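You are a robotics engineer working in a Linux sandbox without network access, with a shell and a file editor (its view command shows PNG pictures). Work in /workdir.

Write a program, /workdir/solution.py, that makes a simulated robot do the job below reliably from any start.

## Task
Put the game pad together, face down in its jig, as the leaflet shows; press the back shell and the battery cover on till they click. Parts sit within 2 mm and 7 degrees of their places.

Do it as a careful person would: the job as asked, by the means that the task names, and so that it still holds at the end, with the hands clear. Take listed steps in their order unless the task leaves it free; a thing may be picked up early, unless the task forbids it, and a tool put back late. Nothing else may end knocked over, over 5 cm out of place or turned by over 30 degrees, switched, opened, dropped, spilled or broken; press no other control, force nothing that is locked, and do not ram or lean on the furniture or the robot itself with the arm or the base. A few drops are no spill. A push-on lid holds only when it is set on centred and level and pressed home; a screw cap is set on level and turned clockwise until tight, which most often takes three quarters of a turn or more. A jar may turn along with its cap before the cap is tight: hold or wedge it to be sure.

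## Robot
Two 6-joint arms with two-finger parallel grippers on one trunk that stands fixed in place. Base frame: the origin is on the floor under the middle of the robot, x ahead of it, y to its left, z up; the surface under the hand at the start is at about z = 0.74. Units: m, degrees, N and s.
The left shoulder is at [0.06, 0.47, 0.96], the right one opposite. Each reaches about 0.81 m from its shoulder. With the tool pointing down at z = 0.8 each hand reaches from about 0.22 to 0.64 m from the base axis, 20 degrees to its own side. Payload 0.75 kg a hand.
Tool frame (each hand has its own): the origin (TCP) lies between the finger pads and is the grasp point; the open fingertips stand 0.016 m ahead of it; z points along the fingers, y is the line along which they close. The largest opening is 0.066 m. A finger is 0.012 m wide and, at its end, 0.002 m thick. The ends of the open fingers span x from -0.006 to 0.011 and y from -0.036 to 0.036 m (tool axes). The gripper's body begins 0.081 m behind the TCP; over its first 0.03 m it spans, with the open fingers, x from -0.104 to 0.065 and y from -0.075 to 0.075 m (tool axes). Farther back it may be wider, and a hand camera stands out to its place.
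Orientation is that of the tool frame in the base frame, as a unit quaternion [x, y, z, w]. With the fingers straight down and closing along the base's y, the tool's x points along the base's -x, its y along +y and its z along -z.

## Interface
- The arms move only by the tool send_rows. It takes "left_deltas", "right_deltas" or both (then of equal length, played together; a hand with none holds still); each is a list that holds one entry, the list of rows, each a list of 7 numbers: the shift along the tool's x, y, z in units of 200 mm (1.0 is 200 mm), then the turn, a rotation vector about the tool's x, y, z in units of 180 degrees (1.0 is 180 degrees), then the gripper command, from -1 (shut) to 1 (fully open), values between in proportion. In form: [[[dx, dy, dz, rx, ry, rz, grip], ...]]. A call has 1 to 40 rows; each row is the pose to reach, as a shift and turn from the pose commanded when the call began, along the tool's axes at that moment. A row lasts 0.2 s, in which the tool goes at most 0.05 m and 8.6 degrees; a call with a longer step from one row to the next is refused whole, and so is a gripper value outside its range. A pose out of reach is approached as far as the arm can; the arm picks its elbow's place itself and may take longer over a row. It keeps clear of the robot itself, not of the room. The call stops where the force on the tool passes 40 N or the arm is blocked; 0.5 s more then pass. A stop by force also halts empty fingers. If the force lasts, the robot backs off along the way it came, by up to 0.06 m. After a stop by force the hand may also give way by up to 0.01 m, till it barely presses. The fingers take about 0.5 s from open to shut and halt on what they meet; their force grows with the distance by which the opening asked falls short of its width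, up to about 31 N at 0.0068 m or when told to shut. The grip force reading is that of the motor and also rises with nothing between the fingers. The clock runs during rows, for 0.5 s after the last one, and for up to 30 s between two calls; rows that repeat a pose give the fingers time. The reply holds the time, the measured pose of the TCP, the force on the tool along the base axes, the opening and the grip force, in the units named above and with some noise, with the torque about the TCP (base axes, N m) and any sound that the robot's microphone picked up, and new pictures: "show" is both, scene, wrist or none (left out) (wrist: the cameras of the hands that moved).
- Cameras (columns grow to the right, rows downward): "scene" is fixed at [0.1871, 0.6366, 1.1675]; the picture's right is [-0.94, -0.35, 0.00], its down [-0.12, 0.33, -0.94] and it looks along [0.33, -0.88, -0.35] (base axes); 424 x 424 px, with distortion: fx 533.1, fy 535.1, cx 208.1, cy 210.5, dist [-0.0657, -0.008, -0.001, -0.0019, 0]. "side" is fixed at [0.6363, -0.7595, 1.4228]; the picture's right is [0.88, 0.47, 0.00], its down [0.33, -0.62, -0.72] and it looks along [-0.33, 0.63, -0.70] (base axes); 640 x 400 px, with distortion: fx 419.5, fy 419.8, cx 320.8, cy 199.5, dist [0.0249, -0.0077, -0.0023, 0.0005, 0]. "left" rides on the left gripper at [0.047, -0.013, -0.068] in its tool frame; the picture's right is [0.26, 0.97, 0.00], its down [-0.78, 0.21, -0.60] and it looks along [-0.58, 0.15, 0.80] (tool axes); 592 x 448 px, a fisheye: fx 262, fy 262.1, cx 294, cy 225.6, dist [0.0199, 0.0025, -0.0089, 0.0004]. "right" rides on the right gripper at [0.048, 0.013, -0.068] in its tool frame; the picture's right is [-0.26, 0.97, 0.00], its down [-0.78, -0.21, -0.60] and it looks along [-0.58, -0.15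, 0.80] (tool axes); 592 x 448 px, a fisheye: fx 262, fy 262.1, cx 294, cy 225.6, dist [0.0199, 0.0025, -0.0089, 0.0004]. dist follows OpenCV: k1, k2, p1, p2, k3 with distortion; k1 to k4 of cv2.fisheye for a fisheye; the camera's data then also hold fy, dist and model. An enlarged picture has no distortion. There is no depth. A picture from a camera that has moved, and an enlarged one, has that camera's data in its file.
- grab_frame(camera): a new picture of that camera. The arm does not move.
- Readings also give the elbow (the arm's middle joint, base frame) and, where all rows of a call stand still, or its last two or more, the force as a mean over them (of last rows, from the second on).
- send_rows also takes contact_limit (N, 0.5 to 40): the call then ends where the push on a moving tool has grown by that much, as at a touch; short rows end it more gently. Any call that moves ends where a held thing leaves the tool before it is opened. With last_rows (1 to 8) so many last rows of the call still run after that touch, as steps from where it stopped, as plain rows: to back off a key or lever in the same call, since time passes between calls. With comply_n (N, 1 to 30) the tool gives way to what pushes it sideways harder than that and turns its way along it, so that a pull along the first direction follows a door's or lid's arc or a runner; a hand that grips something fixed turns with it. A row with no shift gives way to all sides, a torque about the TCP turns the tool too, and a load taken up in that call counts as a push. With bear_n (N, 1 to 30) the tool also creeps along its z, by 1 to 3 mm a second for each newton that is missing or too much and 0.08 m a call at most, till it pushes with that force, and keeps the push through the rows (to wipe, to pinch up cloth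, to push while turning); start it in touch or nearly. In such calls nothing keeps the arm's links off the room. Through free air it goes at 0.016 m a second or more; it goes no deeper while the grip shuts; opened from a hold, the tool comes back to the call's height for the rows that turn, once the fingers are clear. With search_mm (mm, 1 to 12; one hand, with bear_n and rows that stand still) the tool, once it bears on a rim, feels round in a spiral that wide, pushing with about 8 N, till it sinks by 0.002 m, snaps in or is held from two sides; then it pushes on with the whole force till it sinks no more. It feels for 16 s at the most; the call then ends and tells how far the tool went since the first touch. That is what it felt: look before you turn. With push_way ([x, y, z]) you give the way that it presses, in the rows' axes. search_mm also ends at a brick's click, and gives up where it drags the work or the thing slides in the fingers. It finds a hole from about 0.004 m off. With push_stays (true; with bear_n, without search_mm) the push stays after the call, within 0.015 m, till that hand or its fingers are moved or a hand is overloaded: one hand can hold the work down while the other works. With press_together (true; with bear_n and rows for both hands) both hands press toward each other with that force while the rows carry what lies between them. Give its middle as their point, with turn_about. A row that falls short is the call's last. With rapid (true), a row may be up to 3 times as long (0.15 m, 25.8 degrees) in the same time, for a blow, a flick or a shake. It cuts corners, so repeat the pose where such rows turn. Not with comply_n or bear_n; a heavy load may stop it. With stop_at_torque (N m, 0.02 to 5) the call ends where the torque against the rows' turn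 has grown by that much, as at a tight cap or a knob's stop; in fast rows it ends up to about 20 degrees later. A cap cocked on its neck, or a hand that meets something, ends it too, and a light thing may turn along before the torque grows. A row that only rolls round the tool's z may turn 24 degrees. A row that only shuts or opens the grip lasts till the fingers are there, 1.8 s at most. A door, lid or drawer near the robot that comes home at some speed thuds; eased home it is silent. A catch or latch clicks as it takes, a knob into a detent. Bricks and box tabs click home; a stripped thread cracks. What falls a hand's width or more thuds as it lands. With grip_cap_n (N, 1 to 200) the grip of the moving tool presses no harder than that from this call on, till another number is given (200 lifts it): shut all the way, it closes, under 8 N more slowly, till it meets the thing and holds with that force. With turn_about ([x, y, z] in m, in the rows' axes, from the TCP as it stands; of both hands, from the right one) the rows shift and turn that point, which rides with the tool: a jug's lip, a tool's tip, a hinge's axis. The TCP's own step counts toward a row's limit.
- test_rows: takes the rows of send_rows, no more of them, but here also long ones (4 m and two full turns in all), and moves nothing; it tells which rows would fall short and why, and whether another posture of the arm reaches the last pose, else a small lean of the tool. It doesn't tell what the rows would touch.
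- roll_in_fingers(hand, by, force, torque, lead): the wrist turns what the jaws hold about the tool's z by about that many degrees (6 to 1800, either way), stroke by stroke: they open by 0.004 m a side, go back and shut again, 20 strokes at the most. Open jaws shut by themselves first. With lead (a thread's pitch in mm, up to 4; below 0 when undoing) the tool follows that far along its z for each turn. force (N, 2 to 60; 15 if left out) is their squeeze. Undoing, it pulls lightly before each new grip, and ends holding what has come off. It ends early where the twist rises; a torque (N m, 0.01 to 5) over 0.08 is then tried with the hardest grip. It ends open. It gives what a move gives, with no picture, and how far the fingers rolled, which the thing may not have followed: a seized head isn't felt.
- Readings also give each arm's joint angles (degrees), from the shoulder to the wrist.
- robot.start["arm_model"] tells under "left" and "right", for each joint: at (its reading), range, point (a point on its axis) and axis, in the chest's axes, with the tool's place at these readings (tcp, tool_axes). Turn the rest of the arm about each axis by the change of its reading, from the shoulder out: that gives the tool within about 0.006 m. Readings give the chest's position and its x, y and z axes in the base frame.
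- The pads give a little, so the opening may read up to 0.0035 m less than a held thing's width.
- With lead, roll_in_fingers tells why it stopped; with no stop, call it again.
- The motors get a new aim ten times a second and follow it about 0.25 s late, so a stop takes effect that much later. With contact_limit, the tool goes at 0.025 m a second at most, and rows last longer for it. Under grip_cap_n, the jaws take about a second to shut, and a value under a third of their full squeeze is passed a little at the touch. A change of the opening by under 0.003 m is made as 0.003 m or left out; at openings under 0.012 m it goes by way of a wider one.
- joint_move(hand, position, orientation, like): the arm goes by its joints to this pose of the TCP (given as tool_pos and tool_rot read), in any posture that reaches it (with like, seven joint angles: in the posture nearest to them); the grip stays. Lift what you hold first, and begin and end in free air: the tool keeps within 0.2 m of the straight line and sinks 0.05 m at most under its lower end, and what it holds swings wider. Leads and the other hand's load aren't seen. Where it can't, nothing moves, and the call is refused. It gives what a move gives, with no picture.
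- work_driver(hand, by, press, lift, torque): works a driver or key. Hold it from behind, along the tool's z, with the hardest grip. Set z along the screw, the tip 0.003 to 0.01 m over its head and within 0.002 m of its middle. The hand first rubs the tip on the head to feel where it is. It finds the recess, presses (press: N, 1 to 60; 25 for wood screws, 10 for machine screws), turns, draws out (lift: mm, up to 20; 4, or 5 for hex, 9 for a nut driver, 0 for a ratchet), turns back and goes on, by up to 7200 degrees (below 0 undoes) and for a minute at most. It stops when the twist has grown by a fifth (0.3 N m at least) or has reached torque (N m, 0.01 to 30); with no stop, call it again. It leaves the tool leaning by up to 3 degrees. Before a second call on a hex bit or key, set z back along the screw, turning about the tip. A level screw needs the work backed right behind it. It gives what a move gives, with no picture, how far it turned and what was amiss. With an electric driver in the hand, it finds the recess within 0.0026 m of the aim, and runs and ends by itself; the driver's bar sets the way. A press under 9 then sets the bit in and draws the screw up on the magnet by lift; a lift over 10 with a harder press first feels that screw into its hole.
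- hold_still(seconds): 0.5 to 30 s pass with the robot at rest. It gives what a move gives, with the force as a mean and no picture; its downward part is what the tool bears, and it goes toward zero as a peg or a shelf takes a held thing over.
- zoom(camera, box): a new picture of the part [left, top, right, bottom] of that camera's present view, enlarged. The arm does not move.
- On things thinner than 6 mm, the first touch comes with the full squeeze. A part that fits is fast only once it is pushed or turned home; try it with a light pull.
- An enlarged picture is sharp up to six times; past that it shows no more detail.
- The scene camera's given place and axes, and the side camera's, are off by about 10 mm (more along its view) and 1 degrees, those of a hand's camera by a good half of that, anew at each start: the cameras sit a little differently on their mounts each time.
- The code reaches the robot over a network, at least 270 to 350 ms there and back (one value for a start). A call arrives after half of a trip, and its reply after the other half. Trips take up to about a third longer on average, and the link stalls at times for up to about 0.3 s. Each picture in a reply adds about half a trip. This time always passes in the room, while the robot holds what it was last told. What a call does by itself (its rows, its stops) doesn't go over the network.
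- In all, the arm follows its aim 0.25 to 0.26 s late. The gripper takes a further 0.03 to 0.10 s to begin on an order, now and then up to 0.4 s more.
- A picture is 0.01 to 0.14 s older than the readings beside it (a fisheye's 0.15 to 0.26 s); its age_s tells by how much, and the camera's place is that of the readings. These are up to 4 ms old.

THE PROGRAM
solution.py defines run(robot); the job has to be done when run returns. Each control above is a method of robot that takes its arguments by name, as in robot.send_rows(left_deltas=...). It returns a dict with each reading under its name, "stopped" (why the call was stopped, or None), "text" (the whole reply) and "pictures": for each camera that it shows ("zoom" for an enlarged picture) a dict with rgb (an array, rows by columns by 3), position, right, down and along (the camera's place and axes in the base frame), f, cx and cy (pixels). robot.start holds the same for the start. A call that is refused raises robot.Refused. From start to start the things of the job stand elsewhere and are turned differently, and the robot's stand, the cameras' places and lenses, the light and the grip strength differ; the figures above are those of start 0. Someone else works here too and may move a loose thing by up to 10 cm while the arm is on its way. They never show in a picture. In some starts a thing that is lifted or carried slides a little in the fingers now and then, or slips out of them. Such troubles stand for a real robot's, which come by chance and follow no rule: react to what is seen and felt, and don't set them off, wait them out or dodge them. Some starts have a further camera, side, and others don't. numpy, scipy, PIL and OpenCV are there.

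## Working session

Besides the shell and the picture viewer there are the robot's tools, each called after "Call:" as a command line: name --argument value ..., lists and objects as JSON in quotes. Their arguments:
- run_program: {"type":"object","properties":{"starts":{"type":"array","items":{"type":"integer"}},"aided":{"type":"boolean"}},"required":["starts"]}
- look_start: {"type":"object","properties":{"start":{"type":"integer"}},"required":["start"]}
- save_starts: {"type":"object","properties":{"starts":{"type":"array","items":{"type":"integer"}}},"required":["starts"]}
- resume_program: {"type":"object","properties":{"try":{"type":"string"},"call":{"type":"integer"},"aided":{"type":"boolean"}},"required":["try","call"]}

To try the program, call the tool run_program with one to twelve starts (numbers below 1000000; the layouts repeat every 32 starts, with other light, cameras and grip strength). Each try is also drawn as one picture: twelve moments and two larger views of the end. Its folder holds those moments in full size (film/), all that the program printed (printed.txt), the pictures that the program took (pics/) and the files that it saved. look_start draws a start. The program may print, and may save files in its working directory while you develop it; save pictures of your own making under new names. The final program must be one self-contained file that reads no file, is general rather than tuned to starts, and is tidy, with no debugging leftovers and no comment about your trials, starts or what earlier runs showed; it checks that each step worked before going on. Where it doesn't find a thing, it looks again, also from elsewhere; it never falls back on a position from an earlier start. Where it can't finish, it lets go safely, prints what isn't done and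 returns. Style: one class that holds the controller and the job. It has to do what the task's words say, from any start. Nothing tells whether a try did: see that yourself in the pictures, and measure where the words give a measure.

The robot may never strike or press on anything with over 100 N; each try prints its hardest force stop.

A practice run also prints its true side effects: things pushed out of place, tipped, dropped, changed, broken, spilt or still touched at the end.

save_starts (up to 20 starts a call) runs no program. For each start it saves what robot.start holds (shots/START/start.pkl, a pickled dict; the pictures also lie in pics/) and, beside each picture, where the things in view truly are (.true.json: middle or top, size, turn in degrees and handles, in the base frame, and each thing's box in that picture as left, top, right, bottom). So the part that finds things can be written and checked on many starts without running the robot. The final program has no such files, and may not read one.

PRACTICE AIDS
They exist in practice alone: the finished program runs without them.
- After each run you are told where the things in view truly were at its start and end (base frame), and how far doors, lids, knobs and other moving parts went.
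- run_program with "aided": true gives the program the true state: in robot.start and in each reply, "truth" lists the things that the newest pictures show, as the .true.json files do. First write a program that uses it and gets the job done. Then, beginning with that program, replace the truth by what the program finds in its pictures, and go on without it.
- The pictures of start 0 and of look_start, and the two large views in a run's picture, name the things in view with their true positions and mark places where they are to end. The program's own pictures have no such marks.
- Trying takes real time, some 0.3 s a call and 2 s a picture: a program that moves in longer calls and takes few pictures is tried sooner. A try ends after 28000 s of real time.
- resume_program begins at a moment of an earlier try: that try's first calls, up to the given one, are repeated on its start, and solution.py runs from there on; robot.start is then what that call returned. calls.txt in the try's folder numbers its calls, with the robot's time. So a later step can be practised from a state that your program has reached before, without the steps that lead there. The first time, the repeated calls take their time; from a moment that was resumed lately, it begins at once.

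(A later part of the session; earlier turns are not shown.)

Call:
run_program --starts '[39,3,10,11,12,13,46,47]'

```text
start 39: the program ran to its end; ended at 489 s after 199 calls; force stops 0; side effects: none; picture: runs/034_start39/film.png
truly, at the start (base frame, m): orange pad button middle [0.505, 0.112, 0.746], turned 178.0 degrees; cream pad button middle [0.333, -0.236, 0.746], turned 41.0 degrees; cream pad button middle [0.391, -0.039, 0.746], turned -168.0 degrees; orange pad button middle [0.603, -0.141, 0.746], turned -92.0 degrees; direction key middle [0.398, 0.035, 0.746], turned -11.0 degrees; start key strip middle [0.334, -0.077, 0.745], turned 116.0 degrees; contact rubber middle [0.371, 0.192, 0.756], turned -92.0 degrees; contact rubber middle [0.368, 0.116, 0.756], turned -92.0 degrees; pad circuit board middle [0.43, 0.152, 0.758], turned -92.0 degrees; battery pack middle [0.57, -0.021, 0.744], turned 65.0 degrees; back shell middle [0.403, -0.306, 0.749], turned -13.0 degrees; battery cover middle [0.527, -0.188, 0.746], turned 88.0 degrees; ribbed rest middle [0.4, 0.153, 0.747], turned -92.0 degrees; front shell middle [0.475, -0.05, 0.759], turned -90.0 degrees; yellow plug middle [0.484, 0.397, 0.746], turned -90.0 degrees; yellow lead middle [0.372, 0.431, 0.743]
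truly, at the end (base frame, m): orange pad button middle [0.63, -0.081, 0.746], turned -149.0 degrees; cream pad button middle [0.333, -0.236, 0.746], turned 41.0 degrees; cream pad button middle [0.391, -0.039, 0.746], turned -168.0 degrees; orange pad button middle [0.475, -0.08, 0.753], turned -109.0 degrees; direction key middle [0.475, -0.008, 0.753], turned 0.0 degrees; start key strip middle [0.469, -0.05, 0.753], turned 90.0 degrees; contact rubber middle [0.371, 0.192, 0.756], turned -92.0 degrees; contact rubber middle [0.368, 0.116, 0.756], turned -92.0 degrees; pad circuit board middle [0.43, 0.152, 0.758], turned -92.0 degrees; battery pack middle [0.57, -0.021, 0.744], turned 65.0 degrees; back shell middle [0.403, -0.306, 0.749], turned -13.0 degrees; battery cover middle [0.527, -0.188, 0.746], turned 88.0 degrees; leaflet middle [0.734, -0.05, 0.873], turned -90.0 degrees; front shell middle [0.475, -0.05, 0.759], turned -90.0 degrees; yellow lead middle [0.372, 0.431, 0.743]; ribbed rest middle [0.4, 0.153, 0.747], turned -92.0 degrees
variant 1
FAILED the orange button lies where it cannot be gripped 488.1

start 3: the program ran to its end; ended at 825 s after 310 calls; force stops 0; side effects: none; picture: runs/034_start3/film.png
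truly, at the start (base frame, m): orange pad button middle [0.588, 0.037, 0.746], turned 149.0 degrees; cream pad button middle [0.671, -0.364, 0.746], turned -62.0 degrees; cream pad button middle [0.351, -0.114, 0.746], turned -8.0 degrees; orange pad button middle [0.422, -0.236, 0.746], turned -84.0 degrees; direction key middle [0.403, 0.134, 0.746], turned 104.0 degrees; start key strip middle [0.602, -0.138, 0.745], turned -158.0 degrees; contact rubber middle [0.501, 0.185, 0.756], turned -78.0 degrees; contact rubber middle [0.518, 0.111, 0.756], turned -78.0 degrees; pad circuit board middle [0.569, 0.161, 0.758], turned -78.0 degrees; battery pack middle [0.403, -0.3, 0.744], turned 35.0 degrees; back shell middle [0.537, -0.281, 0.749], turned 4.0 degrees; battery cover middle [0.412, 0.056, 0.746], turned 126.0 degrees; front shell middle [0.525, -0.1, 0.759], turned -90.0 degrees; alcohol bottle middle [0.425, -0.482, 0.783], turned -80.0 degrees; polish bottle middle [0.35, -0.482, 0.776], turned -95.0 degrees; swab tube middle [0.505, -0.481, 0.783], turned -85.0 degrees
truly, at the end (base frame, m): orange pad button middle [0.525, -0.13, 0.753], turned 148.0 degrees; cream pad button middle [0.671, -0.364, 0.746], turned -62.0 degrees; cream pad button middle [0.351, -0.114, 0.746], turned -8.0 degrees; orange pad button middle [0.677, -0.086, 0.746], turned 116.0 degrees; direction key middle [0.525, -0.058, 0.753], turned 90.0 degrees; start key strip middle [0.519, -0.1, 0.753], turned -90.0 degrees; contact rubber middle [0.501, 0.185, 0.756], turned -78.0 degrees; contact rubber middle [0.518, 0.111, 0.756], turned -78.0 degrees; pad circuit board middle [0.569, 0.161, 0.758], turned -78.0 degrees; battery pack middle [0.403, -0.3, 0.744],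 turned 35.0 degrees; back shell middle [0.537, -0.281, 0.749], turned 4.0 degrees; battery cover middle [0.412, 0.056, 0.746], turned 126.0 degrees; yellow lead middle [0.422, 0.381, 0.743]; front shell middle [0.525, -0.1, 0.759], turned -90.0 degrees; ribbed rest middle [0.54, 0.155, 0.747], turned -78.0 degrees; yellow plug middle [0.534, 0.347, 0.746], turned -90.0 degrees
variant 1
FAILED no orange button is to be found 824.4

start 10: the program ran to its end; ended at 1128 s after 436 calls; force stops 0; side effects: none; picture: runs/034_start10/film.png
truly, at the start (base frame, m): orange pad button middle [0.333, -0.306, 0.746], turned -36.0 degrees; cream pad button middle [0.605, -0.249, 0.746], turned -89.0 degrees; cream pad button middle [0.391, -0.373, 0.746], turned -147.0 degrees; orange pad button middle [0.387, -0.091, 0.746], turned 171.0 degrees; direction key middle [0.378, -0.046, 0.746], turned -174.0 degrees; start key strip middle [0.388, -0.289, 0.745], turned 98.0 degrees; contact rubber middle [0.514, 0.162, 0.756], turned -88.0 degrees; contact rubber middle [0.516, 0.086, 0.756], turned -88.0 degrees; pad circuit board middle [0.576, 0.126, 0.758], turned -88.0 degrees; battery pack middle [0.305, 0.054, 0.744], turned -28.0 degrees; back shell middle [0.505, -0.269, 0.749], turned -174.0 degrees; battery cover middle [0.381, 0.07, 0.746], turned -35.0 degrees; front shell middle [0.475, -0.1, 0.759], turned -90.0 degrees; ribbed rest middle [0.546, 0.125, 0.747], turned -88.0 degrees; polish bottle middle [0.3, -0.482, 0.776], turned -95.0 degrees; alcohol bottle middle [0.375, -0.482, 0.783], turned -80.0 degrees
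truly, at the end (base frame, m): orange pad button middle [0.463, -0.142, 0.753], turned -2.0 degrees; cream pad button middle [0.605, -0.249, 0.746], turned -89.0 degrees; cream pad button middle [0.339, -0.268, 0.746], turned -57.0 degrees; orange pad button middle [0.475, -0.13, 0.753], turned -136.0 degrees; direction key middle [0.475, -0.058, 0.753], turned -180.0 degrees; start key strip middle [0.469, -0.1, 0.753], turned 89.0 degrees; contact rubber middle [0.514, 0.162, 0.756], turned -88.0 degrees; contact rubber middle [0.516, 0.086, 0.756], turned -88.0 degrees; pad circuit board middle [0.576, 0.126, 0.758], turned -88.0 degrees; battery pack middle [0.305, 0.054, 0.744], turned -28.0 degrees; back shell middle [0.505, -0.269, 0.749], turned -174.0 degrees; battery cover middle [0.381, 0.07, 0.746], turned -35.0 degrees; polish bottle middle [0.3, -0.482, 0.776], turned -95.0 degrees; alcohol bottle middle [0.375, -0.482, 0.783], turned -80.0 degrees; yellow lead middle [0.372, 0.381, 0.743]; front shell middle [0.475, -0.1, 0.759], turned -90.0 degrees
variant 1
FAILED the cream button does not go into its place 1127.0

start 11: the program ran to its end; ended at 1002 s after 357 calls; force stops 0; side effects: none; picture: runs/034_start11/film.png
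truly, at the start (base frame, m): orange pad button middle [0.402, 0.014, 0.746], turned -110.0 degrees; cream pad button middle [0.288, -0.069, 0.746], turned -142.0 degrees; cream pad button middle [0.362, -0.046, 0.746], turned 33.0 degrees; orange pad button middle [0.439, -0.158, 0.746], turned -93.0 degrees; direction key middle [0.59, 0.014, 0.746], turned -89.0 degrees; start key strip middle [0.336, 0.031, 0.745], turned 95.0 degrees; contact rubber middle [0.52, 0.249, 0.756], turned -99.0 degrees; contact rubber middle [0.508, 0.174, 0.756], turned -99.0 degrees; pad circuit board middle [0.574, 0.202, 0.758], turned -99.0 degrees; battery pack middle [0.357, 0.126, 0.744], turned 141.0 degrees; back shell middle [0.564, -0.205, 0.749], turned 90.0 degrees; battery cover middle [0.348, -0.14, 0.746], turned 107.0 degrees; ribbed rest middle [0.545, 0.207, 0.747], turned -99.0 degrees; front shell middle [0.475, 0.0, 0.759], turned -90.0 degrees; yellow plug middle [0.484, 0.447, 0.746], turned -90.0 degrees; yellow lead middle [0.372, 0.481, 0.743]
truly, at the end (base frame, m): orange pad button middle [0.463, -0.042, 0.753], turned -95.0 degrees; cream pad button middle [0.487, -0.042, 0.753], turned -100.0 degrees; cream pad button middle [0.478, -0.057, 0.762], turned -46.0 degrees; orange pad button middle [0.475, -0.03, 0.753], turned -165.0 degrees; direction key middle [0.475, 0.042, 0.753], turned -180.0 degrees; start key strip middle [0.469, 0.0, 0.753], turned 90.0 degrees; contact rubber middle [0.52, 0.249, 0.756], turned -99.0 degrees; contact rubber middle [0.508, 0.174, 0.756], turned -99.0 degrees; pad circuit board middle [0.574, 0.202, 0.758], turned -99.0 degrees; battery pack middle [0.357, 0.126, 0.744], turned 141.0 degrees; back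 shell middle [0.564, -0.205, 0.749], turned 90.0 degrees; battery cover middle [0.348, -0.14, 0.746], turned 107.0 degrees; front shell middle [0.475, 0.0, 0.759], turned -90.0 degrees; leaflet middle [0.734, 0.0, 0.873], turned -90.0 degrees; yellow lead middle [0.372, 0.481, 0.743]; ribbed rest middle [0.545, 0.207, 0.747], turned -99.0 degrees
variant 1
FAILED the cream button lies where it cannot be gripped 1001.5

start 12: the program ran to its end; ended at 1115 s after 395 calls; force stops 0; side effects: none; picture: runs/034_start12/film.png
truly, at the start (base frame, m): orange pad button middle [0.405, -0.068, 0.746], turned 121.0 degrees; cream pad button middle [0.37, -0.052, 0.746], turned -11.0 degrees; cream pad button middle [0.33, -0.337, 0.746], turned -109.0 degrees; orange pad button middle [0.594, -0.033, 0.746], turned -127.0 degrees; direction key middle [0.332, -0.124, 0.746], turned 66.0 degrees; start key strip middle [0.556, -0.095, 0.745], turned -60.0 degrees; contact rubber middle [0.394, 0.187, 0.756], turned -122.0 degrees; contact rubber middle [0.354, 0.122, 0.756], turned -122.0 degrees; pad circuit board middle [0.426, 0.122, 0.758], turned -122.0 degrees; battery pack middle [0.372, -0.272, 0.744], turned -11.0 degrees; back shell middle [0.53, -0.337, 0.749], turned -54.0 degrees; battery cover middle [0.3, -0.254, 0.746], turned 63.0 degrees; ribbed rest middle [0.4, 0.138, 0.747], turned -122.0 degrees; front shell middle [0.475, -0.1, 0.759], turned -90.0 degrees; yellow lead middle [0.372, 0.381, 0.743]; yellow plug middle [0.484, 0.347, 0.746], turned -90.0 degrees
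truly, at the end (base frame, m): orange pad button middle [0.475, -0.13, 0.753], turned 138.0 degrees; cream pad button middle [0.487, -0.142, 0.753], turned -102.0 degrees; cream pad button middle [0.491, -0.092, 0.762], turned -119.0 degrees; orange pad button middle [0.463, -0.142, 0.753], turned -52.0 degrees; direction key middle [0.475, -0.058, 0.753], turned -180.0 degrees; start key strip middle [0.469, -0.1, 0.753], turned -90.0 degrees; contact rubber middle [0.394, 0.187, 0.756], turned -122.0 degrees; contact rubber middle [0.354, 0.122, 0.756], turned -122.0 degrees; pad circuit board middle [0.426, 0.122, 0.758], turned -122.0 degrees; battery pack middle [0.372, -0.272, 0.744], turned -11.0 degrees; back shell middle [0.53, -0.337, 0.749], turned -54.0 degrees; battery cover middle [0.3, -0.254, 0.746], turned 63.0 degrees; front shell middle [0.475, -0.1, 0.759], turned -90.0 degrees; ribbed rest middle [0.4, 0.138, 0.747], turned -122.0 degrees; yellow lead middle [0.372, 0.381, 0.743]; yellow plug middle [0.484, 0.347, 0.746], turned -90.0 degrees
variant 0
FAILED no cream button is to be found 1114.0

start 13: the program ran to its end; ended at 452 s after 171 calls; force stops 0; side effects: none; picture: runs/034_start13/film.png
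truly, at the start (base frame, m): orange pad button middle [0.378, -0.192, 0.746], turned -76.0 degrees; cream pad button middle [0.42, -0.102, 0.746], turned -58.0 degrees; cream pad button middle [0.55, -0.13, 0.746], turned 39.0 degrees; orange pad button middle [0.366, -0.227, 0.746], turned 64.0 degrees; direction key middle [0.384, 0.194, 0.746], turned 92.0 degrees; start key strip middle [0.37, 0.06, 0.745], turned -18.0 degrees; contact rubber middle [0.539, 0.24, 0.756], turned -90.0 degrees; contact rubber middle [0.54, 0.164, 0.756], turned -90.0 degrees; pad circuit board middle [0.601, 0.202, 0.758], turned -90.0 degrees; battery pack middle [0.551, -0.189, 0.744], turned -25.0 degrees; back shell middle [0.579, -0.282, 0.749], turned 11.0 degrees; battery cover middle [0.345, -0.058, 0.746], turned 67.0 degrees; alcohol bottle middle [0.425, -0.382, 0.783], turned -80.0 degrees; polish bottle middle [0.35, -0.382, 0.776], turned -95.0 degrees; swab tube middle [0.505, -0.381, 0.783], turned -85.0 degrees; contact spray can middle [0.585, -0.38, 0.792], turned -105.0 degrees
truly, at the end (base frame, m): orange pad button middle [0.594, -0.003, 0.746], turned -126.0 degrees; cream pad button middle [0.42, -0.102, 0.746], turned -58.0 degrees; cream pad button middle [0.55, -0.13, 0.746], turned 39.0 degrees; orange pad button middle [0.366, -0.227, 0.746], turned 64.0 degrees; direction key middle [0.525, 0.042, 0.753], turned 179.0 degrees; start key strip middle [0.519, 0.0, 0.753], turned 90.0 degrees; contact rubber middle [0.539, 0.24, 0.756], turned -90.0 degrees; contact rubber middle [0.54, 0.164, 0.756], turned -90.0 degrees; pad circuit board middle [0.601, 0.202, 0.758], turned -90.0 degrees; battery pack middle [0.551, -0.189, 0.744], turned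 -25.0 degrees; back shell middle [0.579, -0.282, 0.749], turned 11.0 degrees; battery cover middle [0.345, -0.058, 0.746], turned 67.0 degrees; front shell middle [0.525, 0.0, 0.759], turned -90.0 degrees; leaflet middle [0.755, 0.01, 0.873], turned -92.0 degrees; ribbed rest middle [0.571, 0.202, 0.747], turned -90.0 degrees; yellow lead middle [0.422, 0.481, 0.743]
variant 1
FAILED the orange button lies where it cannot be gripped 450.9

start 46: the program ran to its end; ended at 1411 s after 555 calls; force stops 0; side effects: none; picture: runs/034_start46/film.png
truly, at the start (base frame, m): orange pad button middle [0.398, -0.016, 0.746], turned -64.0 degrees; cream pad button middle [0.372, -0.096, 0.746], turned 138.0 degrees; cream pad button middle [0.386, 0.016, 0.746], turned 94.0 degrees; orange pad button middle [0.297, -0.124, 0.746], turned -133.0 degrees; direction key middle [0.505, 0.386, 0.746], turned 116.0 degrees; start key strip middle [0.299, 0.083, 0.745], turned -178.0 degrees; contact rubber middle [0.489, 0.296, 0.756], turned -90.0 degrees; contact rubber middle [0.489, 0.22, 0.756], turned -90.0 degrees; pad circuit board middle [0.55, 0.258, 0.758], turned -90.0 degrees; battery pack middle [0.391, 0.204, 0.744], turned 69.0 degrees; back shell middle [0.529, -0.127, 0.749], turned 29.0 degrees; battery cover middle [0.392, -0.169, 0.746], turned -88.0 degrees; alcohol bottle middle [0.375, -0.332, 0.783], turned -80.0 degrees; front shell middle [0.475, 0.05, 0.759], turned -90.0 degrees; polish bottle middle [0.3, -0.332, 0.776], turned -95.0 degrees; swab tube middle [0.455, -0.331, 0.783], turned -85.0 degrees
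truly, at the end (base frame, m): orange pad button middle [0.463, 0.008, 0.754], turned -120.0 degrees; cream pad button middle [0.487, 0.008, 0.753], turned -179.0 degrees; cream pad button middle [0.475, -0.004, 0.754], turned 143.0 degrees; orange pad button middle [0.475, 0.02, 0.754], turned -59.0 degrees; direction key middle [0.475, 0.092, 0.754], turned 90.0 degrees; start key strip middle [0.469, 0.05, 0.755], turned -90.0 degrees; contact rubber middle [0.476, 0.092, 0.762], turned -180.0 degrees; contact rubber middle [0.476, 0.008, 0.762], turned -90.0 degrees; pad circuit board middle [0.476, 0.05, 0.768], turned -90.0 degrees; battery pack middle [0.391, 0.204, 0.744], turned 69.0 degrees; back shell middle [0.497, 0.056, 0.769], turned 93.0 degrees; battery cover middle [0.392, -0.169, 0.746], turned -88.0 degrees; front shell middle [0.475, 0.05, 0.76], turned -90.0 degrees; alcohol bottle middle [0.375, -0.332, 0.783], turned -80.0 degrees; swab tube middle [0.455, -0.331, 0.783], turned -85.0 degrees; polish bottle middle [0.3, -0.332, 0.776], turned -95.0 degrees
variant 0
FAILED no back shell is to be found 1410.3

start 47: the program ran to its end; ended at 824 s after 305 calls; force stops 0; side effects: none; picture: runs/034_start47/film.png
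truly, at the start (base frame, m): orange pad button middle [0.561, -0.173, 0.746], turned 59.0 degrees; cream pad button middle [0.405, -0.086, 0.746], turned -166.0 degrees; cream pad button middle [0.573, -0.092, 0.746], turned -138.0 degrees; orange pad button middle [0.546, -0.241, 0.746], turned 14.0 degrees; direction key middle [0.376, -0.274, 0.746], turned 27.0 degrees; start key strip middle [0.451, -0.421, 0.745], turned -110.0 degrees; contact rubber middle [0.491, 0.111, 0.756], turned -81.0 degrees; contact rubber middle [0.503, 0.036, 0.756], turned -81.0 degrees; pad circuit board middle [0.557, 0.083, 0.758], turned -81.0 degrees; battery pack middle [0.354, -0.126, 0.744], turned 31.0 degrees; back shell middle [0.564, -0.366, 0.749], turned -83.0 degrees; battery cover middle [0.452, -0.284, 0.746], turned -85.0 degrees; front shell middle [0.475, -0.15, 0.759], turned -90.0 degrees; alcohol bottle middle [0.375, -0.532, 0.783], turned -80.0 degrees; swab tube middle [0.455, -0.531, 0.783], turned -85.0 degrees; polish bottle middle [0.3, -0.532, 0.776], turned -95.0 degrees
truly, at the end (base frame, m): orange pad button middle [0.561, -0.173, 0.746], turned 59.0 degrees; cream pad button middle [0.405, -0.086, 0.746], turned -166.0 degrees; cream pad button middle [0.573, -0.092, 0.746], turned -138.0 degrees; orange pad button middle [0.546, -0.241, 0.746], turned 14.0 degrees; direction key middle [0.475, -0.108, 0.753], turned -90.0 degrees; start key strip middle [0.389, -0.26, 0.745], turned -59.0 degrees; contact rubber middle [0.491, 0.111, 0.756], turned -81.0 degrees; contact rubber middle [0.503, 0.036, 0.756], turned -81.0 degrees; pad circuit board middle [0.557, 0.083, 0.758], turned -81.0 degrees; battery pack middle [0.354, -0.126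, 0.744], turned 31.0 degrees; back shell middle [0.564, -0.366, 0.749], turned -83.0 degrees; battery cover middle [0.452, -0.284, 0.746], turned -85.0 degrees; front shell middle [0.475, -0.15, 0.759], turned -90.0 degrees; yellow lead middle [0.372, 0.331, 0.743]; alcohol bottle middle [0.375, -0.532, 0.783], turned -80.0 degrees; swab tube middle [0.455, -0.531, 0.783], turned -85.0 degrees
variant 0
FAILED the start strip does not go into its place 824.3
```

```bash
cd /workdir && cat > lb.sh <<'E'
sed -n '/=====/,$p' runs/$1/log.txt | grep -E "=====|TEXT|PLAN|EXAMINE|SEARCH|UNKNOWN|PICK_UP|INSERT|LAY_DOWN|PRESS" | grep -v "stops so far" | cut -c1-${2:-130} | tr -s ' '
E
sh lb.sh 034_start39; echo; sh lb.sh 034_start47
```

```text
 137.2 ===== 0 direction key call 57
 137.2 PLAN direction key [400.9 31.0 739.9 y-45.0 t0.0] right c3.0 w31 l7.3 tilt25 off [-1. 2.] 
 153.1 EXAMINE True [401.4 32.7 739.4 y-11.5 t0.1]
 153.1 PLAN direction key [401.4 32.7 739.4 y-11.5 t0.1] right c2.7 w31 l7.3 tilt25 off [1. 2.] 
 167.4 PICK_UP True
 176.6 TEXT dropped direction key
 178.2 PLAN direction key [480.3 -67.4 755.9 y-1.0 t0.0] right c2.6 w31 l7.3 tilt25 off [2. 2.] 
 181.4 EXAMINE True [480.4 -67.0 755.9 y-0.9 t0.4]
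 181.4 PLAN direction key [480.4 -67.0 755.9 y-0.9 t0.4] right c2.6 w31 l7.3 tilt25 off [2. 2.] 
 192.2 PICK_UP True
 204.7 INSERT True
 209.7 ===== 1 start strip call 88
 209.7 PLAN start strip [334.7 -81.3 739.9 y-63.4 t0.0] right c3.6 w32 l6.5 tilt20 off [0. 5.] 
 214.3 EXAMINE True [335.0 -80.5 739.8 y-64.5 t0.3]
 214.3 PLAN start strip [335.0 -80.5 739.8 y-64.5 t0.3] right c3.6 w32 l6.5 tilt20 off [0. 5.] 
 225.8 PICK_UP True
 240.3 LAY_DOWN
 240.3 PLAN start strip [350.0 -80.0 739.9 y-45.0 t0.0] right c3.5 w32 l6.5 tilt20 off [0. 5.] 
 242.6 EXAMINE True [350.5 -79.3 740.0 y-44.8 t0.3]
 242.6 PLAN start strip [350.5 -79.3 740.0 y-44.8 t0.3] right c3.6 w32 l6.5 tilt20 off [0. 5.] 
 254.4 PICK_UP True
 272.8 INSERT True
 277.7 ===== 2 orange button call 124
 277.7 PLAN orange button [508.9 105.9 739.9 y0.0 t0.0] left c9.8 w13 l7.5 tilt40 off [-0. -4.] 
 292.1 SEARCH_POSE True [508.3 106.3 739.2 y88.9 t0.3] 0.94 119
 292.1 EXAMINE True [508.3 106.3 739.3 y-1.0 t0.2]
 292.1 PLAN orange button [508.3 106.3 739.3 y-1.0 t0.2] left c9.8 w13 l7.5 tilt40 off [-0. -4.] 
 307.5 PICK_UP True
 317.2 TEXT dropped orange button
 318.9 PLAN orange button [510.7 -52.2 754.8 y44.0 t0.0] right c3.2 w13 l7.5 tilt25 off [ 2. -1.] 
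 332.1 SEARCH_POSE False [510.4 -52.1 766.6 y136.2 t175.9] 0.48 -6
 332.1 EXAMINE False [510.7 -52.2 754.8 y44.0 t0.0]
 338.5 UNKNOWN_PARTS
 353.1 UNKNOWN_PARTS orange b[ 593 -148 751]1.7 orange b[349 86 756]5.7 orange b[416 66 751]5.8 orange b[453 50 740]6.0 orange
 353.1 PLAN orange button [593.1 -148.1 751.4 y0.0 t0.0] right c3.1 w13 l7.5 tilt25 off [2. 1.] 
 361.2 SEARCH_POSE True [603.9 -147.8 739.9 y-89.4 t0.7] 0.98 105
 361.2 EXAMINE True [603.9 -147.8 739.9 y-89.4 t0.7]
 361.2 PLAN orange button [603.9 -147.8 739.9 y-89.4 t0.7] right c3.5 w13 l7.5 tilt30 off [-1. 3.] 
 377.5 PICK_UP True
 393.7 INSERT True
 398.6 ===== 3 orange button call 171
 404.1 UNKNOWN_PARTS
 418.3 UNKNOWN_PARTS orange b[630 -90 740]1.9 orange b[446 362 740]6.0 orange b[424 54 740]6.1 orange b[414 64 751]6.1 orange b[
 418.3 PLAN orange button [630.3 -89.9 739.9 y-26.6 t0.0] right c8.7 w13 l7.5 tilt40 off [2. 3.] 
 426.8 SEARCH_POSE False [630.5 -94.5 744.7 y-12.0 t82.1] 0.76 66
 426.8 EXAMINE False [630.3 -89.9 739.9 y-26.6 t0.0]
 426.8 PLAN orange button [446.5 362.4 739.9 y-90.0 t0.0] left c12.4 w13 l7.5 tilt10 off [1. 0.] spare [350.0 20.0 739.9 y0.0 t0.0
 444.1 SEARCH_POSE False [451.4 365.0 744.9 y119.7 t80.5] 0.44 -18
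 444.1 EXAMINE False [446.5 362.4 739.9 y-90.0 t0.0]
 444.1 PLAN orange button [423.8 54.3 739.9 y-45.0 t0.0] right c4.1 w13 l7.5 tilt30 off [-1. 3.] 
 453.6 SEARCH_POSE False [419.4 58.2 745.5 y-135.9 t80.8] 0.54 9
 453.6 EXAMINE False [423.8 54.3 739.9 y-45.0 t0.0]
 480.9 UNKNOWN_PARTS orange b[630 -90 740]2.1 orange b[469 -77 756]4.8
 488.1 SEARCH_POSE False [633.6 -94.4 744.6 y33.7 t79.2] 0.75 63
 488.1 EXAMINE True [633.6 -94.4 744.6 y33.7 t79.2]
 488.1 PLAN none orange button [633.6 -94.4 744.6 y33.7 t79.2]

 137.8 ===== 0 direction key call 57
 137.8 PLAN direction key [373.2 -275.1 740.9 y-45.0 t0.0] right c1.4 w31 l7.3 tilt10 off [1. 1.] 
 152.1 EXAMINE True [374.4 -276.5 740.8 y-63.9 t0.1]
 152.1 PLAN direction key [374.4 -276.5 740.8 y-63.9 t0.1] right c1.5 w31 l7.3 tilt10 off [-1. 1.] 
 167.8 PICK_UP True
 177.0 TEXT dropped direction key
 178.7 PLAN direction key [373.4 -278.7 740.9 y-58.1 t0.0] right c1.4 w31 l7.3 tilt10 off [1. 1.] 
 184.6 SEARCH_POSE False [378.9 -275.4 754.0 y123.2 t74.8] 0.48 -11
 184.6 EXAMINE False [373.4 -278.7 740.9 y-58.1 t0.0]
 195.7 UNKNOWN_PARTS directio[ 355 -321 741]0.4 directio[ 439 -418 751]5.6
 195.7 PLAN direction key [355.0 -321.4 740.9 y45.0 t0.0] right c1.5 w31 l7.3 tilt10 off [ 1. -1.] 
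 200.2 SEARCH_POSE True [356.7 -322.3 751.7 y105.7 t179.8] 0.97 301
 200.2 EXAMINE True [356.7 -322.3 751.7 y105.7 t179.8]
 200.2 PLAN direction key [356.7 -322.3 751.7 y105.7 t179.8] right c53.2 w31 lNone tilt145 off [-0. -1.] spare [344.3 -256.7 758.1
 222.9 PICK_UP True
 241.5 LAY_DOWN
 247.4 SEARCH_POSE False [345.2 -257.3 753.6 y-117.2 t74.9] 0.46 -25
 247.4 EXAMINE False [344.3 -256.7 758.1 y59.3 t99.9]
 257.2 UNKNOWN_PARTS directio[ 330 -240 741]0.4 directio[ 438 -417 751]5.6
 257.2 PLAN direction key [329.8 -239.7 740.9 y-90.0 t0.0] right c1.4 w31 l7.3 tilt10 off [-1. 1.] 
 261.3 EXAMINE True [330.2 -240.2 740.3 y-117.4 t0.1]
 261.3 PLAN direction key [330.2 -240.2 740.3 y-117.4 t0.1] right c1.4 w31 l7.3 tilt10 off [-1. 1.] 
 276.6 PICK_UP True
 304.9 INSERT True
 309.8 ===== 1 start strip call 117
 309.8 PLAN start strip [446.2 -424.7 740.9 y70.3 t0.0] right c2.0 w32 l6.5 tilt10 off [-0. -4.] 
 316.5 EXAMINE True [447.0 -423.9 742.4 y69.5 t0.4]
 316.5 PLAN start strip [447.0 -423.9 742.4 y69.5 t0.4] right c2.0 w32 l6.5 tilt10 off [-0. -4.] 
 328.3 PICK_UP True
 337.9 TEXT dropped start strip
 339.5 PLAN start strip [445.9 -423.1 740.9 y69.8 t0.0] right c2.0 w32 l6.5 tilt10 off [-0. -4.] 
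 344.1 SEARCH_POSE False [441.1 -421.4 744.3 y-109.7 t75.7] 0.49 -5
 344.1 EXAMINE False [445.9 -423.1 740.9 y69.8 t0.0]
 351.1 UNKNOWN_PARTS start st[ 466 -431 741]0.5
 351.1 PLAN start strip [465.9 -430.9 740.9 y71.6 t0.0] right c2.0 w32 l6.5 tilt10 off [-0. -4.] 
 354.9 SEARCH_POSE True [467.5 -431.3 752.6 y-109.6 t179.1] 0.96 207
 354.9 EXAMINE True [467.5 -431.3 752.6 y-109.6 t179.1]
 354.9 PLAN start strip [467.5 -431.3 752.6 y-109.6 t179.1] right c59.1 w32 lNone tilt144 off [-0. 1.] spare [383.5 -256.2 748.0 
 411.8 PICK_UP False
 418.7 SEARCH_POSE True [468.5 -431.5 733.2 y70.4 t1.4] 0.88 165
 418.7 EXAMINE False [465.8 -426.9 740.9 y-109.1 t179.8]
 424.6 UNKNOWN_PARTS start st[ 466 -431 741]0.4
 428.3 SEARCH_POSE True [467.4 -431.4 752.7 y70.7 t179.3] 0.95 201
 428.3 EXAMINE True [467.4 -431.4 752.7 y70.7 t179.3]
 428.3 PLAN start strip [467.4 -431.4 752.7 y70.7 t179.3] right c58.4 w32 lNone tilt144 off [-0. -1.] spare [383.4 -256.2 748.0 y6
 460.6 PICK_UP True
 480.4 LAY_DOWN
 486.1 SEARCH_POSE False [380.2 -256.3 745.1 y-120.2 t76.2] 0.77 120
 486.1 EXAMINE False [383.4 -256.2 748.0 y60.2 t99.4]
 492.2 UNKNOWN_PARTS
 507.1 UNKNOWN_PARTS start st[ 384 -258 741]1.1 start st[ 436 -193 746]4.8 start st[ 522 -449 781]5.5 start st[ 536 -458 751]5
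 512.6 SEARCH_POSE False [384.4 -257.5 739.1 y-119.8 t0.8] 0.76 110
 512.6 EXAMINE True [384.1 -257.7 739.3 y59.9 t0.1]
 512.6 PLAN start strip [384.1 -257.7 739.3 y59.9 t0.1] right c2.5 w32 l6.5 tilt10 off [-0. -4.] 
 531.9 PICK_UP True
 566.4 INSERT True
 572.9 PLAN start strip [468.3 -152.7 751.6 y89.3 t0.9] right c2.8 w32 l6.5 tilt10 off [-0. -4.] 
 578.6 SEARCH_POSE True [473.1 -153.4 768.2 y89.3 t179.1] 0.96 204
 578.6 EXAMINE True [473.1 -153.4 768.2 y89.3 t179.1]
 578.6 PLAN start strip [473.1 -153.4 768.2 y89.3 t179.1] right c58.0 w32 lNone tilt141 off [0. 1.] spare [395.5 -256.8 749.0 y120
 597.0 PICK_UP True
 615.8 LAY_DOWN
 620.8 SEARCH_POSE True [398.9 -256.0 745.0 y120.6 t78.7] 0.87 157
 620.8 EXAMINE True [398.9 -256.0 745.0 y120.6 t78.7]
 620.8 PLAN start strip [398.9 -256.0 745.0 y120.6 t78.7] right c14.9 w32 lNone tilt64 off [0. 2.] spare [393.8 -257.8 742.4 y120.
 635.2 PICK_UP True
 649.9 LAY_DOWN
 649.9 PLAN start strip [393.8 -257.8 742.4 y120.1 t28.7] right c15.1 w11 l6.5 tilt35 off [-3. 0.] 
 655.7 UNKNOWN_PARTS start st[ 387 -262 741]0.5
 659.5 SEARCH_POSE True [393.2 -259.3 744.8 y120.0 t78.8] 0.88 165
 659.5 EXAMINE True [393.2 -259.3 744.8 y120.0 t78.8]
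 659.5 PLAN start strip [393.2 -259.3 744.8 y120.0 t78.8] right c15.1 w32 lNone tilt64 off [0. 2.] spare [393.8 -257.8 742.4 y120.
 667.3 PICK_UP False
 670.4 SEARCH_POSE True [393.3 -259.4 745.1 y120.1 t78.7] 0.87 156
 670.4 EXAMINE True [393.2 -259.4 745.1 y120.1 t78.8]
 670.4 PLAN start strip [393.2 -259.4 745.1 y120.1 t78.8] right c15.1 w32 lNone tilt64 off [0. 2.] spare [393.8 -257.8 742.4 y120.
 677.4 PICK_UP False
 680.6 SEARCH_POSE True [393.1 -259.4 744.9 y120.1 t78.7] 0.87 158
 680.6 EXAMINE True [393.1 -259.4 744.9 y120.1 t78.8]
 680.6 PLAN start strip [393.1 -259.4 744.9 y120.1 t78.8] right c15.1 w32 lNone tilt64 off [0. 2.] spare [393.8 -257.8 742.4 y120.
 694.5 PICK_UP True
 708.9 LAY_DOWN
 708.9 PLAN start strip [393.8 -257.8 742.4 y120.3 t28.8] right c15.2 w11 l6.5 tilt35 off [-3. 0.] 
 714.9 UNKNOWN_PARTS start st[ 387 -263 741]0.5
 718.7 SEARCH_POSE True [392.8 -259.5 744.7 y120.4 t78.8] 0.87 159
 718.7 EXAMINE True [392.8 -259.5 744.7 y120.4 t78.8]
 718.7 PLAN start strip [392.8 -259.5 744.7 y120.4 t78.8] right c15.1 w32 lNone tilt64 off [0. 2.] spare [393.8 -257.8 742.4 y120.
 733.6 PICK_UP True
 748.0 LAY_DOWN
 748.0 PLAN start strip [393.8 -257.8 742.4 y120.2 t28.8] right c15.2 w11 l6.5 tilt35 off [-3. 0.] 
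 754.0 UNKNOWN_PARTS start st[ 387 -263 741]0.5
 757.6 SEARCH_POSE True [392.9 -259.4 744.7 y120.3 t78.8] 0.86 153
 757.6 EXAMINE True [392.9 -259.4 744.7 y120.3 t78.8]
 757.6 PLAN start strip [392.9 -259.4 744.7 y120.3 t78.8] right c15.1 w32 lNone tilt64 off [0. 2.] spare [393.8 -257.8 742.4 y120.
 772.3 PICK_UP True
 786.9 LAY_DOWN
 786.9 PLAN start strip [393.8 -257.8 742.4 y120.3 t28.8] right c15.2 w11 l6.5 tilt35 off [-3. 0.] 
 793.0 UNKNOWN_PARTS start st[ 386 -263 741]0.4 start st[ 519 -466 751]5.3
 796.6 SEARCH_POSE False [392.2 -259.8 744.9 y120.2 t78.7] 0.83 143
 796.6 EXAMINE True [392.2 -259.8 744.9 y120.2 t78.7]
 796.6 PLAN start strip [392.2 -259.8 744.9 y120.2 t78.7] right c15.0 w32 lNone tilt64 off [0. 2.] spare [393.8 -257.8 742.4 y120.
 809.9 PICK_UP True
 824.3 LAY_DOWN
```

```bash
cd /workdir && cat > lb.sh <<'E'
sed -n "/===== ${2:-0}/,\$p" runs/$1/log.txt | grep -E "=====|TEXT|PLAN|EXAMINE|SEARCH|UNKNOWN|PICK_UP|INSERT|LAY_DOWN|PRESS" | grep -v "stops so far" | sed -E 's/(orange|cream) b(utton)?/B/g; s/direction key|start strip//; s/ off \[[^]]*\]//; s/SEARCH_POSE/SP/; s/UNKNOWN_PARTS/UP/; s/EXAMINE/EX/; s/\.[0-9]//g' | awk '{t=$1;$1=""} /PLAN/&&!/None|none|spare/{next} /=====/{printf "\n%s%s\n",t,$0;next} {printf "%s;",substr($0,1,100)}' | tr -s ' '; echo
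E
sh lb.sh 034_start10 2; sh lb.sh 034_start11 2; sh lb.sh 034_start13 2
```

```text
302 ===== 2 B call 130
 EX True [390 -86 740 y-45 t0]; PICK_UP True; TEXT dropped B; SP False [517 -86 759 y-165 t79] 03 64; EX False [514 -96 754 y-74 t0]; UP B[530 -91 740]0 B[300 157 740]6 B[332 160 740]6 B[304 177 740]6 B[282 206 740]6; EX True [528 -90 740 y45 t0]; PICK_UP True; INSERT True;
379 ===== 3 B call 166
 EX True [339 -302 740 y-46 t0]; PICK_UP True; INSERT True;
418 ===== 4 B call 185
 SP True [398 -368 740 y134 t0] 01 103; EX True [398 -368 740 y42 t0]; PICK_UP True; TEXT dropped B; SP False [389 -366 745 y-73 t79] 01 27; EX False [395 -364 739 y45 t0]; UP Bu[ 427 -378 740]0 Bu[ 597 -250 751]2 Bu[596 -67 740]5 Bu[565 -92 740]5 Bu[545 -12 740]5 Bu[ 303; SP False [427 -377 751 y135 t176] 07 41; EX False [426 -378 739 y45 t0]; SP False [599 -245 768 y39 t176] 06 37; EX False [596 -250 751 y41 t0]; UP Bu[ 426 -378 740]0 Bu[ 600 -245 751]1 Bu[384 85 752]4 Bu[532 181 751]4 Bu[ 253 -356 740]4 Bu[ 55; SP False [429 -372 745 y146 t81] 02 79; EX True [429 -372 745 y146 t81]; PLAN B [429 -372 745 y146 t81] right c30 w13 lNone tilt66 spare [354 -257 742 y119 t31]; PICK_UP True; LAY_DOWN; UP Bu[ 342 -265 740]0 Bu[ 594 -244 751]2 Bu[ 662 -403 740]5 Bu[345 77 740]5 Bu[ 565 -365 740]5 Bu[5; SP False [347 -261 746 y124 t81] 08 66; EX False [342 -265 739 y45 t0]; SP False [601 -243 750 y0 t10] 0 51; EX False [594 -244 751 y0 t0]; UP Bu[ 342 -265 740]0 Bu[ 601 -244 751]1 Bu[382 77 752]4 Bu[ 579 -196 740]4 Bu[ 253 -365 740]4 Bu[ ; SP False [346 -261 746 y123 t82] 03 56; EX True [346 -261 746 y123 t82]; PLAN B [346 -261 746 y123 t82] right c17 w13 lNone tilt68 spare [354 -257 742 y119 t32]; PICK_UP True; LAY_DOWN; UP Bu[ 345 -263 740]0 Bu[ 595 -244 751]2 Bu[ 625 -388 740]4 Bu[ 583 -364 740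]5 Bu[496 51 740]6 Bu[5; SP False [349 -259 746 y122 t81] 08 67; EX False [345 -263 739 y45 t0]; SP False [602 -244 750 y174 t8] 07 41; EX False [594 -244 751 y0 t0]; UP Bu[ 345 -263 740]0 Bu[ 602 -238 751]1 Bu[ 577 -119 740]4 Bu[387 278 740]4 Bu[ 253 -407 740]4 Bu[; SP False [350 -260 746 y122 t81] 06 64; EX True [350 -260 746 y122 t81]; PLAN B [350 -260 746 y122 t81] right c17 w13 lNone tilt67 spare [354 -257 742 y120 t31]; PICK_UP True; LAY_DOWN; UP Bu[ 344 -264 740]0 Bu[ 594 -244 751]2 Bu[ 657 -385 740]5 Bu[341 77 740]5 Bu[499 -7 745]5 Bu[531 ; SP False [348 -260 746 y121 t81] 08 69; EX False [343 -264 739 y45 t0]; SP False [602 -243 751 y178 t10] 07 41; EX False [593 -243 751 y0 t0]; UP Bu[ 343 -265 740]0 Bu[ 602 -245 751]1 Bu[ 543 -189 740]4 Bu[ 565 -191 740]4 Bu[391 147 740]4 Bu[; SP False [348 -261 746 y121 t82] 02 52; EX True [348 -261 746 y121 t82]; PLAN B [348 -261 746 y121 t82] right c17 w13 lNone tilt67 spare [354 -257 742 y120 t32]; PICK_UP False; SP False [348 -261 746 y121 t81] 01 49; EX False [348 -261 746 y121 t82]; UP Bu[ 344 -265 740]0 Bu[ 594 -243 751]2 Bu[ 602 -373 740]5 Bu[351 58 740]5 Bu[472 -49 756]5 Bu[ 63; SP False [348 -261 746 y121 t82] 02 55; EX True [348 -261 746 y121 t82]; PLAN B [348 -261 746 y121 t82] right c17 w13 lNone tilt67 spare [354 -257 742 y119 t32]; PICK_UP True; LAY_DOWN; UP Bu[ 344 -263 740]0 Bu[ 594 -244 751]2 Bu[ 607 -367 740]5 Bu[354 63 740]5 Bu[532 50 740]6 Bu[443 ; SP False [349 -259 746 y122 t81] 01 74; EX False [344 -262 739 y45 t0]; SP False [602 -243 749 y172 t5] 07 42; EX False [594 -243 751 y0 t0]; UP Bu[ 344 -263 740]0 Bu[ 602 -245 751]1 Bu[ 521 -208 740]4 Bu[ 574 -176 740]4 Bu[ 620 -120 770]4 B; SP False [349 -260 746 y121 t82] 05 62; EX True [349 -260 746 y121 t82]; PLAN B [349 -260 746 y121 t82] right c17 w13 lNone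 tilt68 spare [354 -257 742 y119 t32]; PICK_UP True; LAY_DOWN; UP Bu[ 345 -264 740]0 Bu[ 594 -244 751]2 Bu[ 596 -373 740]5 Bu[516 38 740]6 Bu[528 30 740]6 Bu[ 559; SP False [349 -260 746 y121 t81] 08 67; EX False [345 -264 739 y45 t0]; SP False [603 -243 750 y1 t6] 04 59; EX False [593 -243 751 y0 t0]; UP Bu[ 345 -264 740]0 Bu[ 601 -244 751]1 Bu[ 541 -201 740]4 Bu[ 597 -135 740]4 Bu[ 635 -162 752]4 B; SP False [350 -260 746 y121 t82] 04 58; EX True [350 -260 746 y121 t82]; PLAN B [350 -260 746 y121 t82] right c17 w13 lNone tilt67 spare [354 -257 742 y120 t32]; PICK_UP False; SP False [350 -261 745 y122 t82] 0 47; EX False [350 -260 746 y121 t82]; UP Bu[ 345 -264 740]0 Bu[ 595 -246 751]2 Bu[ 593 -376 740]5 Bu[ 636 -385 740]5 Bu[ 608 -383 740]5 B; SP False [349 -261 746 y121 t82] 05 62; EX True [349 -261 746 y121 t82]; PLAN B [349 -261 746 y121 t82] right c17 w13 lNone tilt67 spare [354 -257 742 y119 t32]; PICK_UP True; LAY_DOWN; UP Bu[ 344 -264 740]0 Bu[ 594 -244 751]2 Bu[ 603 -380 740]4 Bu[ 577 -365 740]5 Bu[ 620 -385 740]5 B; SP False [348 -260 746 y121 t81] 07 65; EX False [344 -264 739 y45 t0]; SP False [598 -245 768 y89 t176] 0 49; EX False [594 -243 751 y0 t0]; UP Bu[ 344 -264 740]0 Bu[ 601 -244 751]1 Bu[ 619 -182 780]4 Bu[390 81 752]4 Bu[ 253 -335 740]4 Bu[ ; SP False [348 -261 746 y121 t82] 06 62; EX True [348 -261 746 y121 t82]; PLAN B [348 -261 746 y121 t82] right c17 w13 lNone tilt68 spare [354 -257 742 y120 t32]; PICK_UP False; SP False [349 -261 745 y122 t82] 02 52; EX False [348 -261 746 y121 t82]; UP Bu[ 344 -264 740]0 Bu[ 594 -244 751]2 Bu[ 591 -373 740]5 Bu[531 18 740]5 Bu[521 27 740]5 Bu[348 ; SP False [348 -261 745 y121 t82] 08 69; EX True [348 -261 745 y121 t82]; PLAN B [348 -261 745 y121 t82] right c17 w13 lNone tilt68 spare [354 -257 742 y120 t32]; PICK_UP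 True; LAY_DOWN; UP Bu[ 344 -264 740]0 Bu[ 594 -244 751]2 Bu[ 627 -391 740]5 Bu[ 668 -383 740]5 Bu[357 59 740]5 Bu[ ; SP False [348 -260 746 y121 t81] 01 75; EX False [343 -264 739 y45 t0]; SP False [602 -243 750 y177 t8] 06 65; EX False [594 -244 751 y0 t0]; UP Bu[ 343 -265 740]0 Bu[ 601 -245 751]1 Bu[ 253 -327 740]4 Bu[ 253 -306 740]4 Bu[ 570 -170 740]4 B; SP False [348 -261 746 y121 t82] 08 68; EX True [348 -261 746 y121 t82]; PLAN B [348 -261 746 y121 t82] right c17 w13 lNone tilt68 spare [354 -257 742 y120 t32]; PICK_UP False;

340 ===== 2 B call 132
 EX True [438 -154 741 y-46 t0]; PICK_UP True; TEXT dropped B; SP False [508 3 762 y86 t89] 08 -28; EX False [504 3 756 y-104 t0]; UP B[532 3 742]1 B[260 216 742]2; SP True [533 3 753 y133 t179] 09 102; EX True [533 3 753 y133 t179]; PLAN B [533 3 753 y133 t179] left c57 w13 lNone tilt135 spare [356 196 750 y71 t100]; PICK_UP False; SP True [533 3 753 y42 t179] 04 113; EX True [533 3 753 y133 t179]; PLAN B [533 3 753 y133 t179] left c57 w13 lNone tilt135 spare [354 197 750 y73 t100]; PICK_UP False; SP True [534 3 753 y-46 t179] 0 101; EX True [533 3 753 y132 t179]; PLAN B [533 3 753 y132 t179] right c58 w13 lNone tilt135 spare [312 -174 750 y156 t100]; PICK_UP False; SP False [532 3 753 y133 t178] 06 67; EX False [533 3 753 y132 t179]; UP B[532 3 742]1 B[ 315 -151 742]1; SP False [532 3 754 y137 t178] 05 64; EX True [532 3 754 y137 t178]; PLAN B [532 3 754 y137 t178] right c56 w13 lNone tilt134 spare [313 -173 749 y156 t98]; PICK_UP False; SP False [533 3 754 y47 t178] 02 57; EX False [532 3 754 y137 t178]; UP B[533 3 742]0 B[ 317 -150 742]1 B[344 191 742]6 B[513 207 758]6 B[367 266 742]6; SP False [532 3 754 y-133 t178] 06 66; EX True [532 3 754 y-133 t178]; PLAN B [532 3 754 y-133 t178] right c57 w13 lNone tilt134 spare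 [312 -176 749 y-45 t98]; PICK_UP False; SP False [532 3 754 y135 t178] 05 65; EX False [532 3 754 y-133 t178]; UP B[532 3 742]1 B[ 315 -151 742]1 B[376 245 742]6 B[350 250 742]6; SP False [533 3 753 y138 t179] 03 60; EX True [533 3 753 y138 t179]; PLAN B [533 3 753 y138 t179] right c58 w13 lNone tilt135 spare [311 -176 750 y155 t99]; PICK_UP False; SP False [532 3 754 y-42 t178] 02 57; EX False [533 3 753 y138 t179]; UP B[532 3 742]0 B[ 316 -150 742]1; SP False [532 3 753 y45 t178] 02 56; EX True [532 3 753 y45 t178]; PLAN B [532 3 753 y45 t178] left c57 w13 lNone tilt134 spare [356 196 749 y53 t99]; PICK_UP False; SP True [534 3 753 y44 t179] 09 101; EX True [534 3 753 y43 t179]; PLAN B [534 3 753 y43 t179] right c55 w13 lNone tilt134 spare [313 -173 749 y132 t99]; PICK_UP False; SP False [532 3 754 y-47 t178] 04 61; EX False [534 3 753 y43 t179]; UP B[532 4 742]0 B[ 316 -148 742]1 B[386 204 742]6 B[378 245 742]6 B[344 223 742]6; SP False [532 3 754 y49 t179] 09 48; EX False [532 3 741 y45 t0]; SP False [315 -148 753 y135 t179] 02 4; EX False [315 -148 741 y-45 t0]; UP B[534 5 742]1 B[536 121 757]5 B[411 296 742]5 B[271 95 742]5 B[408 88 742]5 B[566 121 757]6 B[31; SP False [532 3 753 y-46 t178] 04 61; EX True [532 3 753 y-46 t178]; PLAN B [532 3 753 y-46 t178] right c57 w13 lNone tilt134 spare [311 -176 749 y-26 t98]; PICK_UP True; LAY_DOWN; SP True [313 -176 745 y149 t80] 09 97; EX True [313 -176 745 y149 t80]; PLAN B [313 -176 745 y149 t80] right c15 w13 lNone tilt65 spare [312 -175 743 y150 t30]; PICK_UP True; LAY_DOWN; UP B[ 314 -174 742]0 B[392 5 753]2; EX True [313 -174 741 y46 t0]; PICK_UP True; INSERT True;
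783 ===== 3 B call 271
 EX True [399 17 741 y-44 t0]; PICK_UP True; INSERT True;
823 ===== 4 B call 290
 SP True [286 -67 741 y-41 t0] 09 104; EX True [286 -67 741 y-44 t0]; PICK_UP True; TEXT dropped B; SP True [281 -71 747 y-73 t80] 05 88; EX True [281 -71 747 y-73 t80]; PLAN B [281 -71 747 y-73 t80] right c4 w13 lNone tilt46 spare [308 -60 741 y-89 t0]; PICK_UP True; LAY_DOWN; EX True [309 -59 741 y-90 t0]; PICK_UP True; INSERT True; PRESS right None;
966 ===== 5 B call 343
 SP True [360 -43 742 y-44 t0] 08 99; EX True [360 -43 742 y-44 t0]; PICK_UP True; TEXT dropped B; SP True [484 -38 749 y-28 t0] 09 83; EX True [484 -38 749 y-28 t0]; PLAN none B [484 -38 749 y-28 t0];

351 ===== 2 B call 139
 EX True [381 -189 741 y-91 t0]; PICK_UP True; TEXT dropped B; SP False [562 -4 762 y26 t82] 06 -9; EX False [561 -0 755 y179 t0]; UP B[599 -2 741]1 B[ 355 -193 741]2 B[391 245 741]6; SP False [592 -1 746 y-94 t81] 0 75; EX False [599 -2 740 y0 t0]; SP False [361 -194 745 y74 t79] 03 -44; EX False [355 -193 740 y-76 t0]; UP B[600 -2 741]1 B[575 125 756]6 B[521 113 752]6; SP False [592 -1 747 y-94 t81] 03 83; EX True [592 -1 747 y-94 t81]; PLAN none B [592 -1 747 y-94 t81];
```

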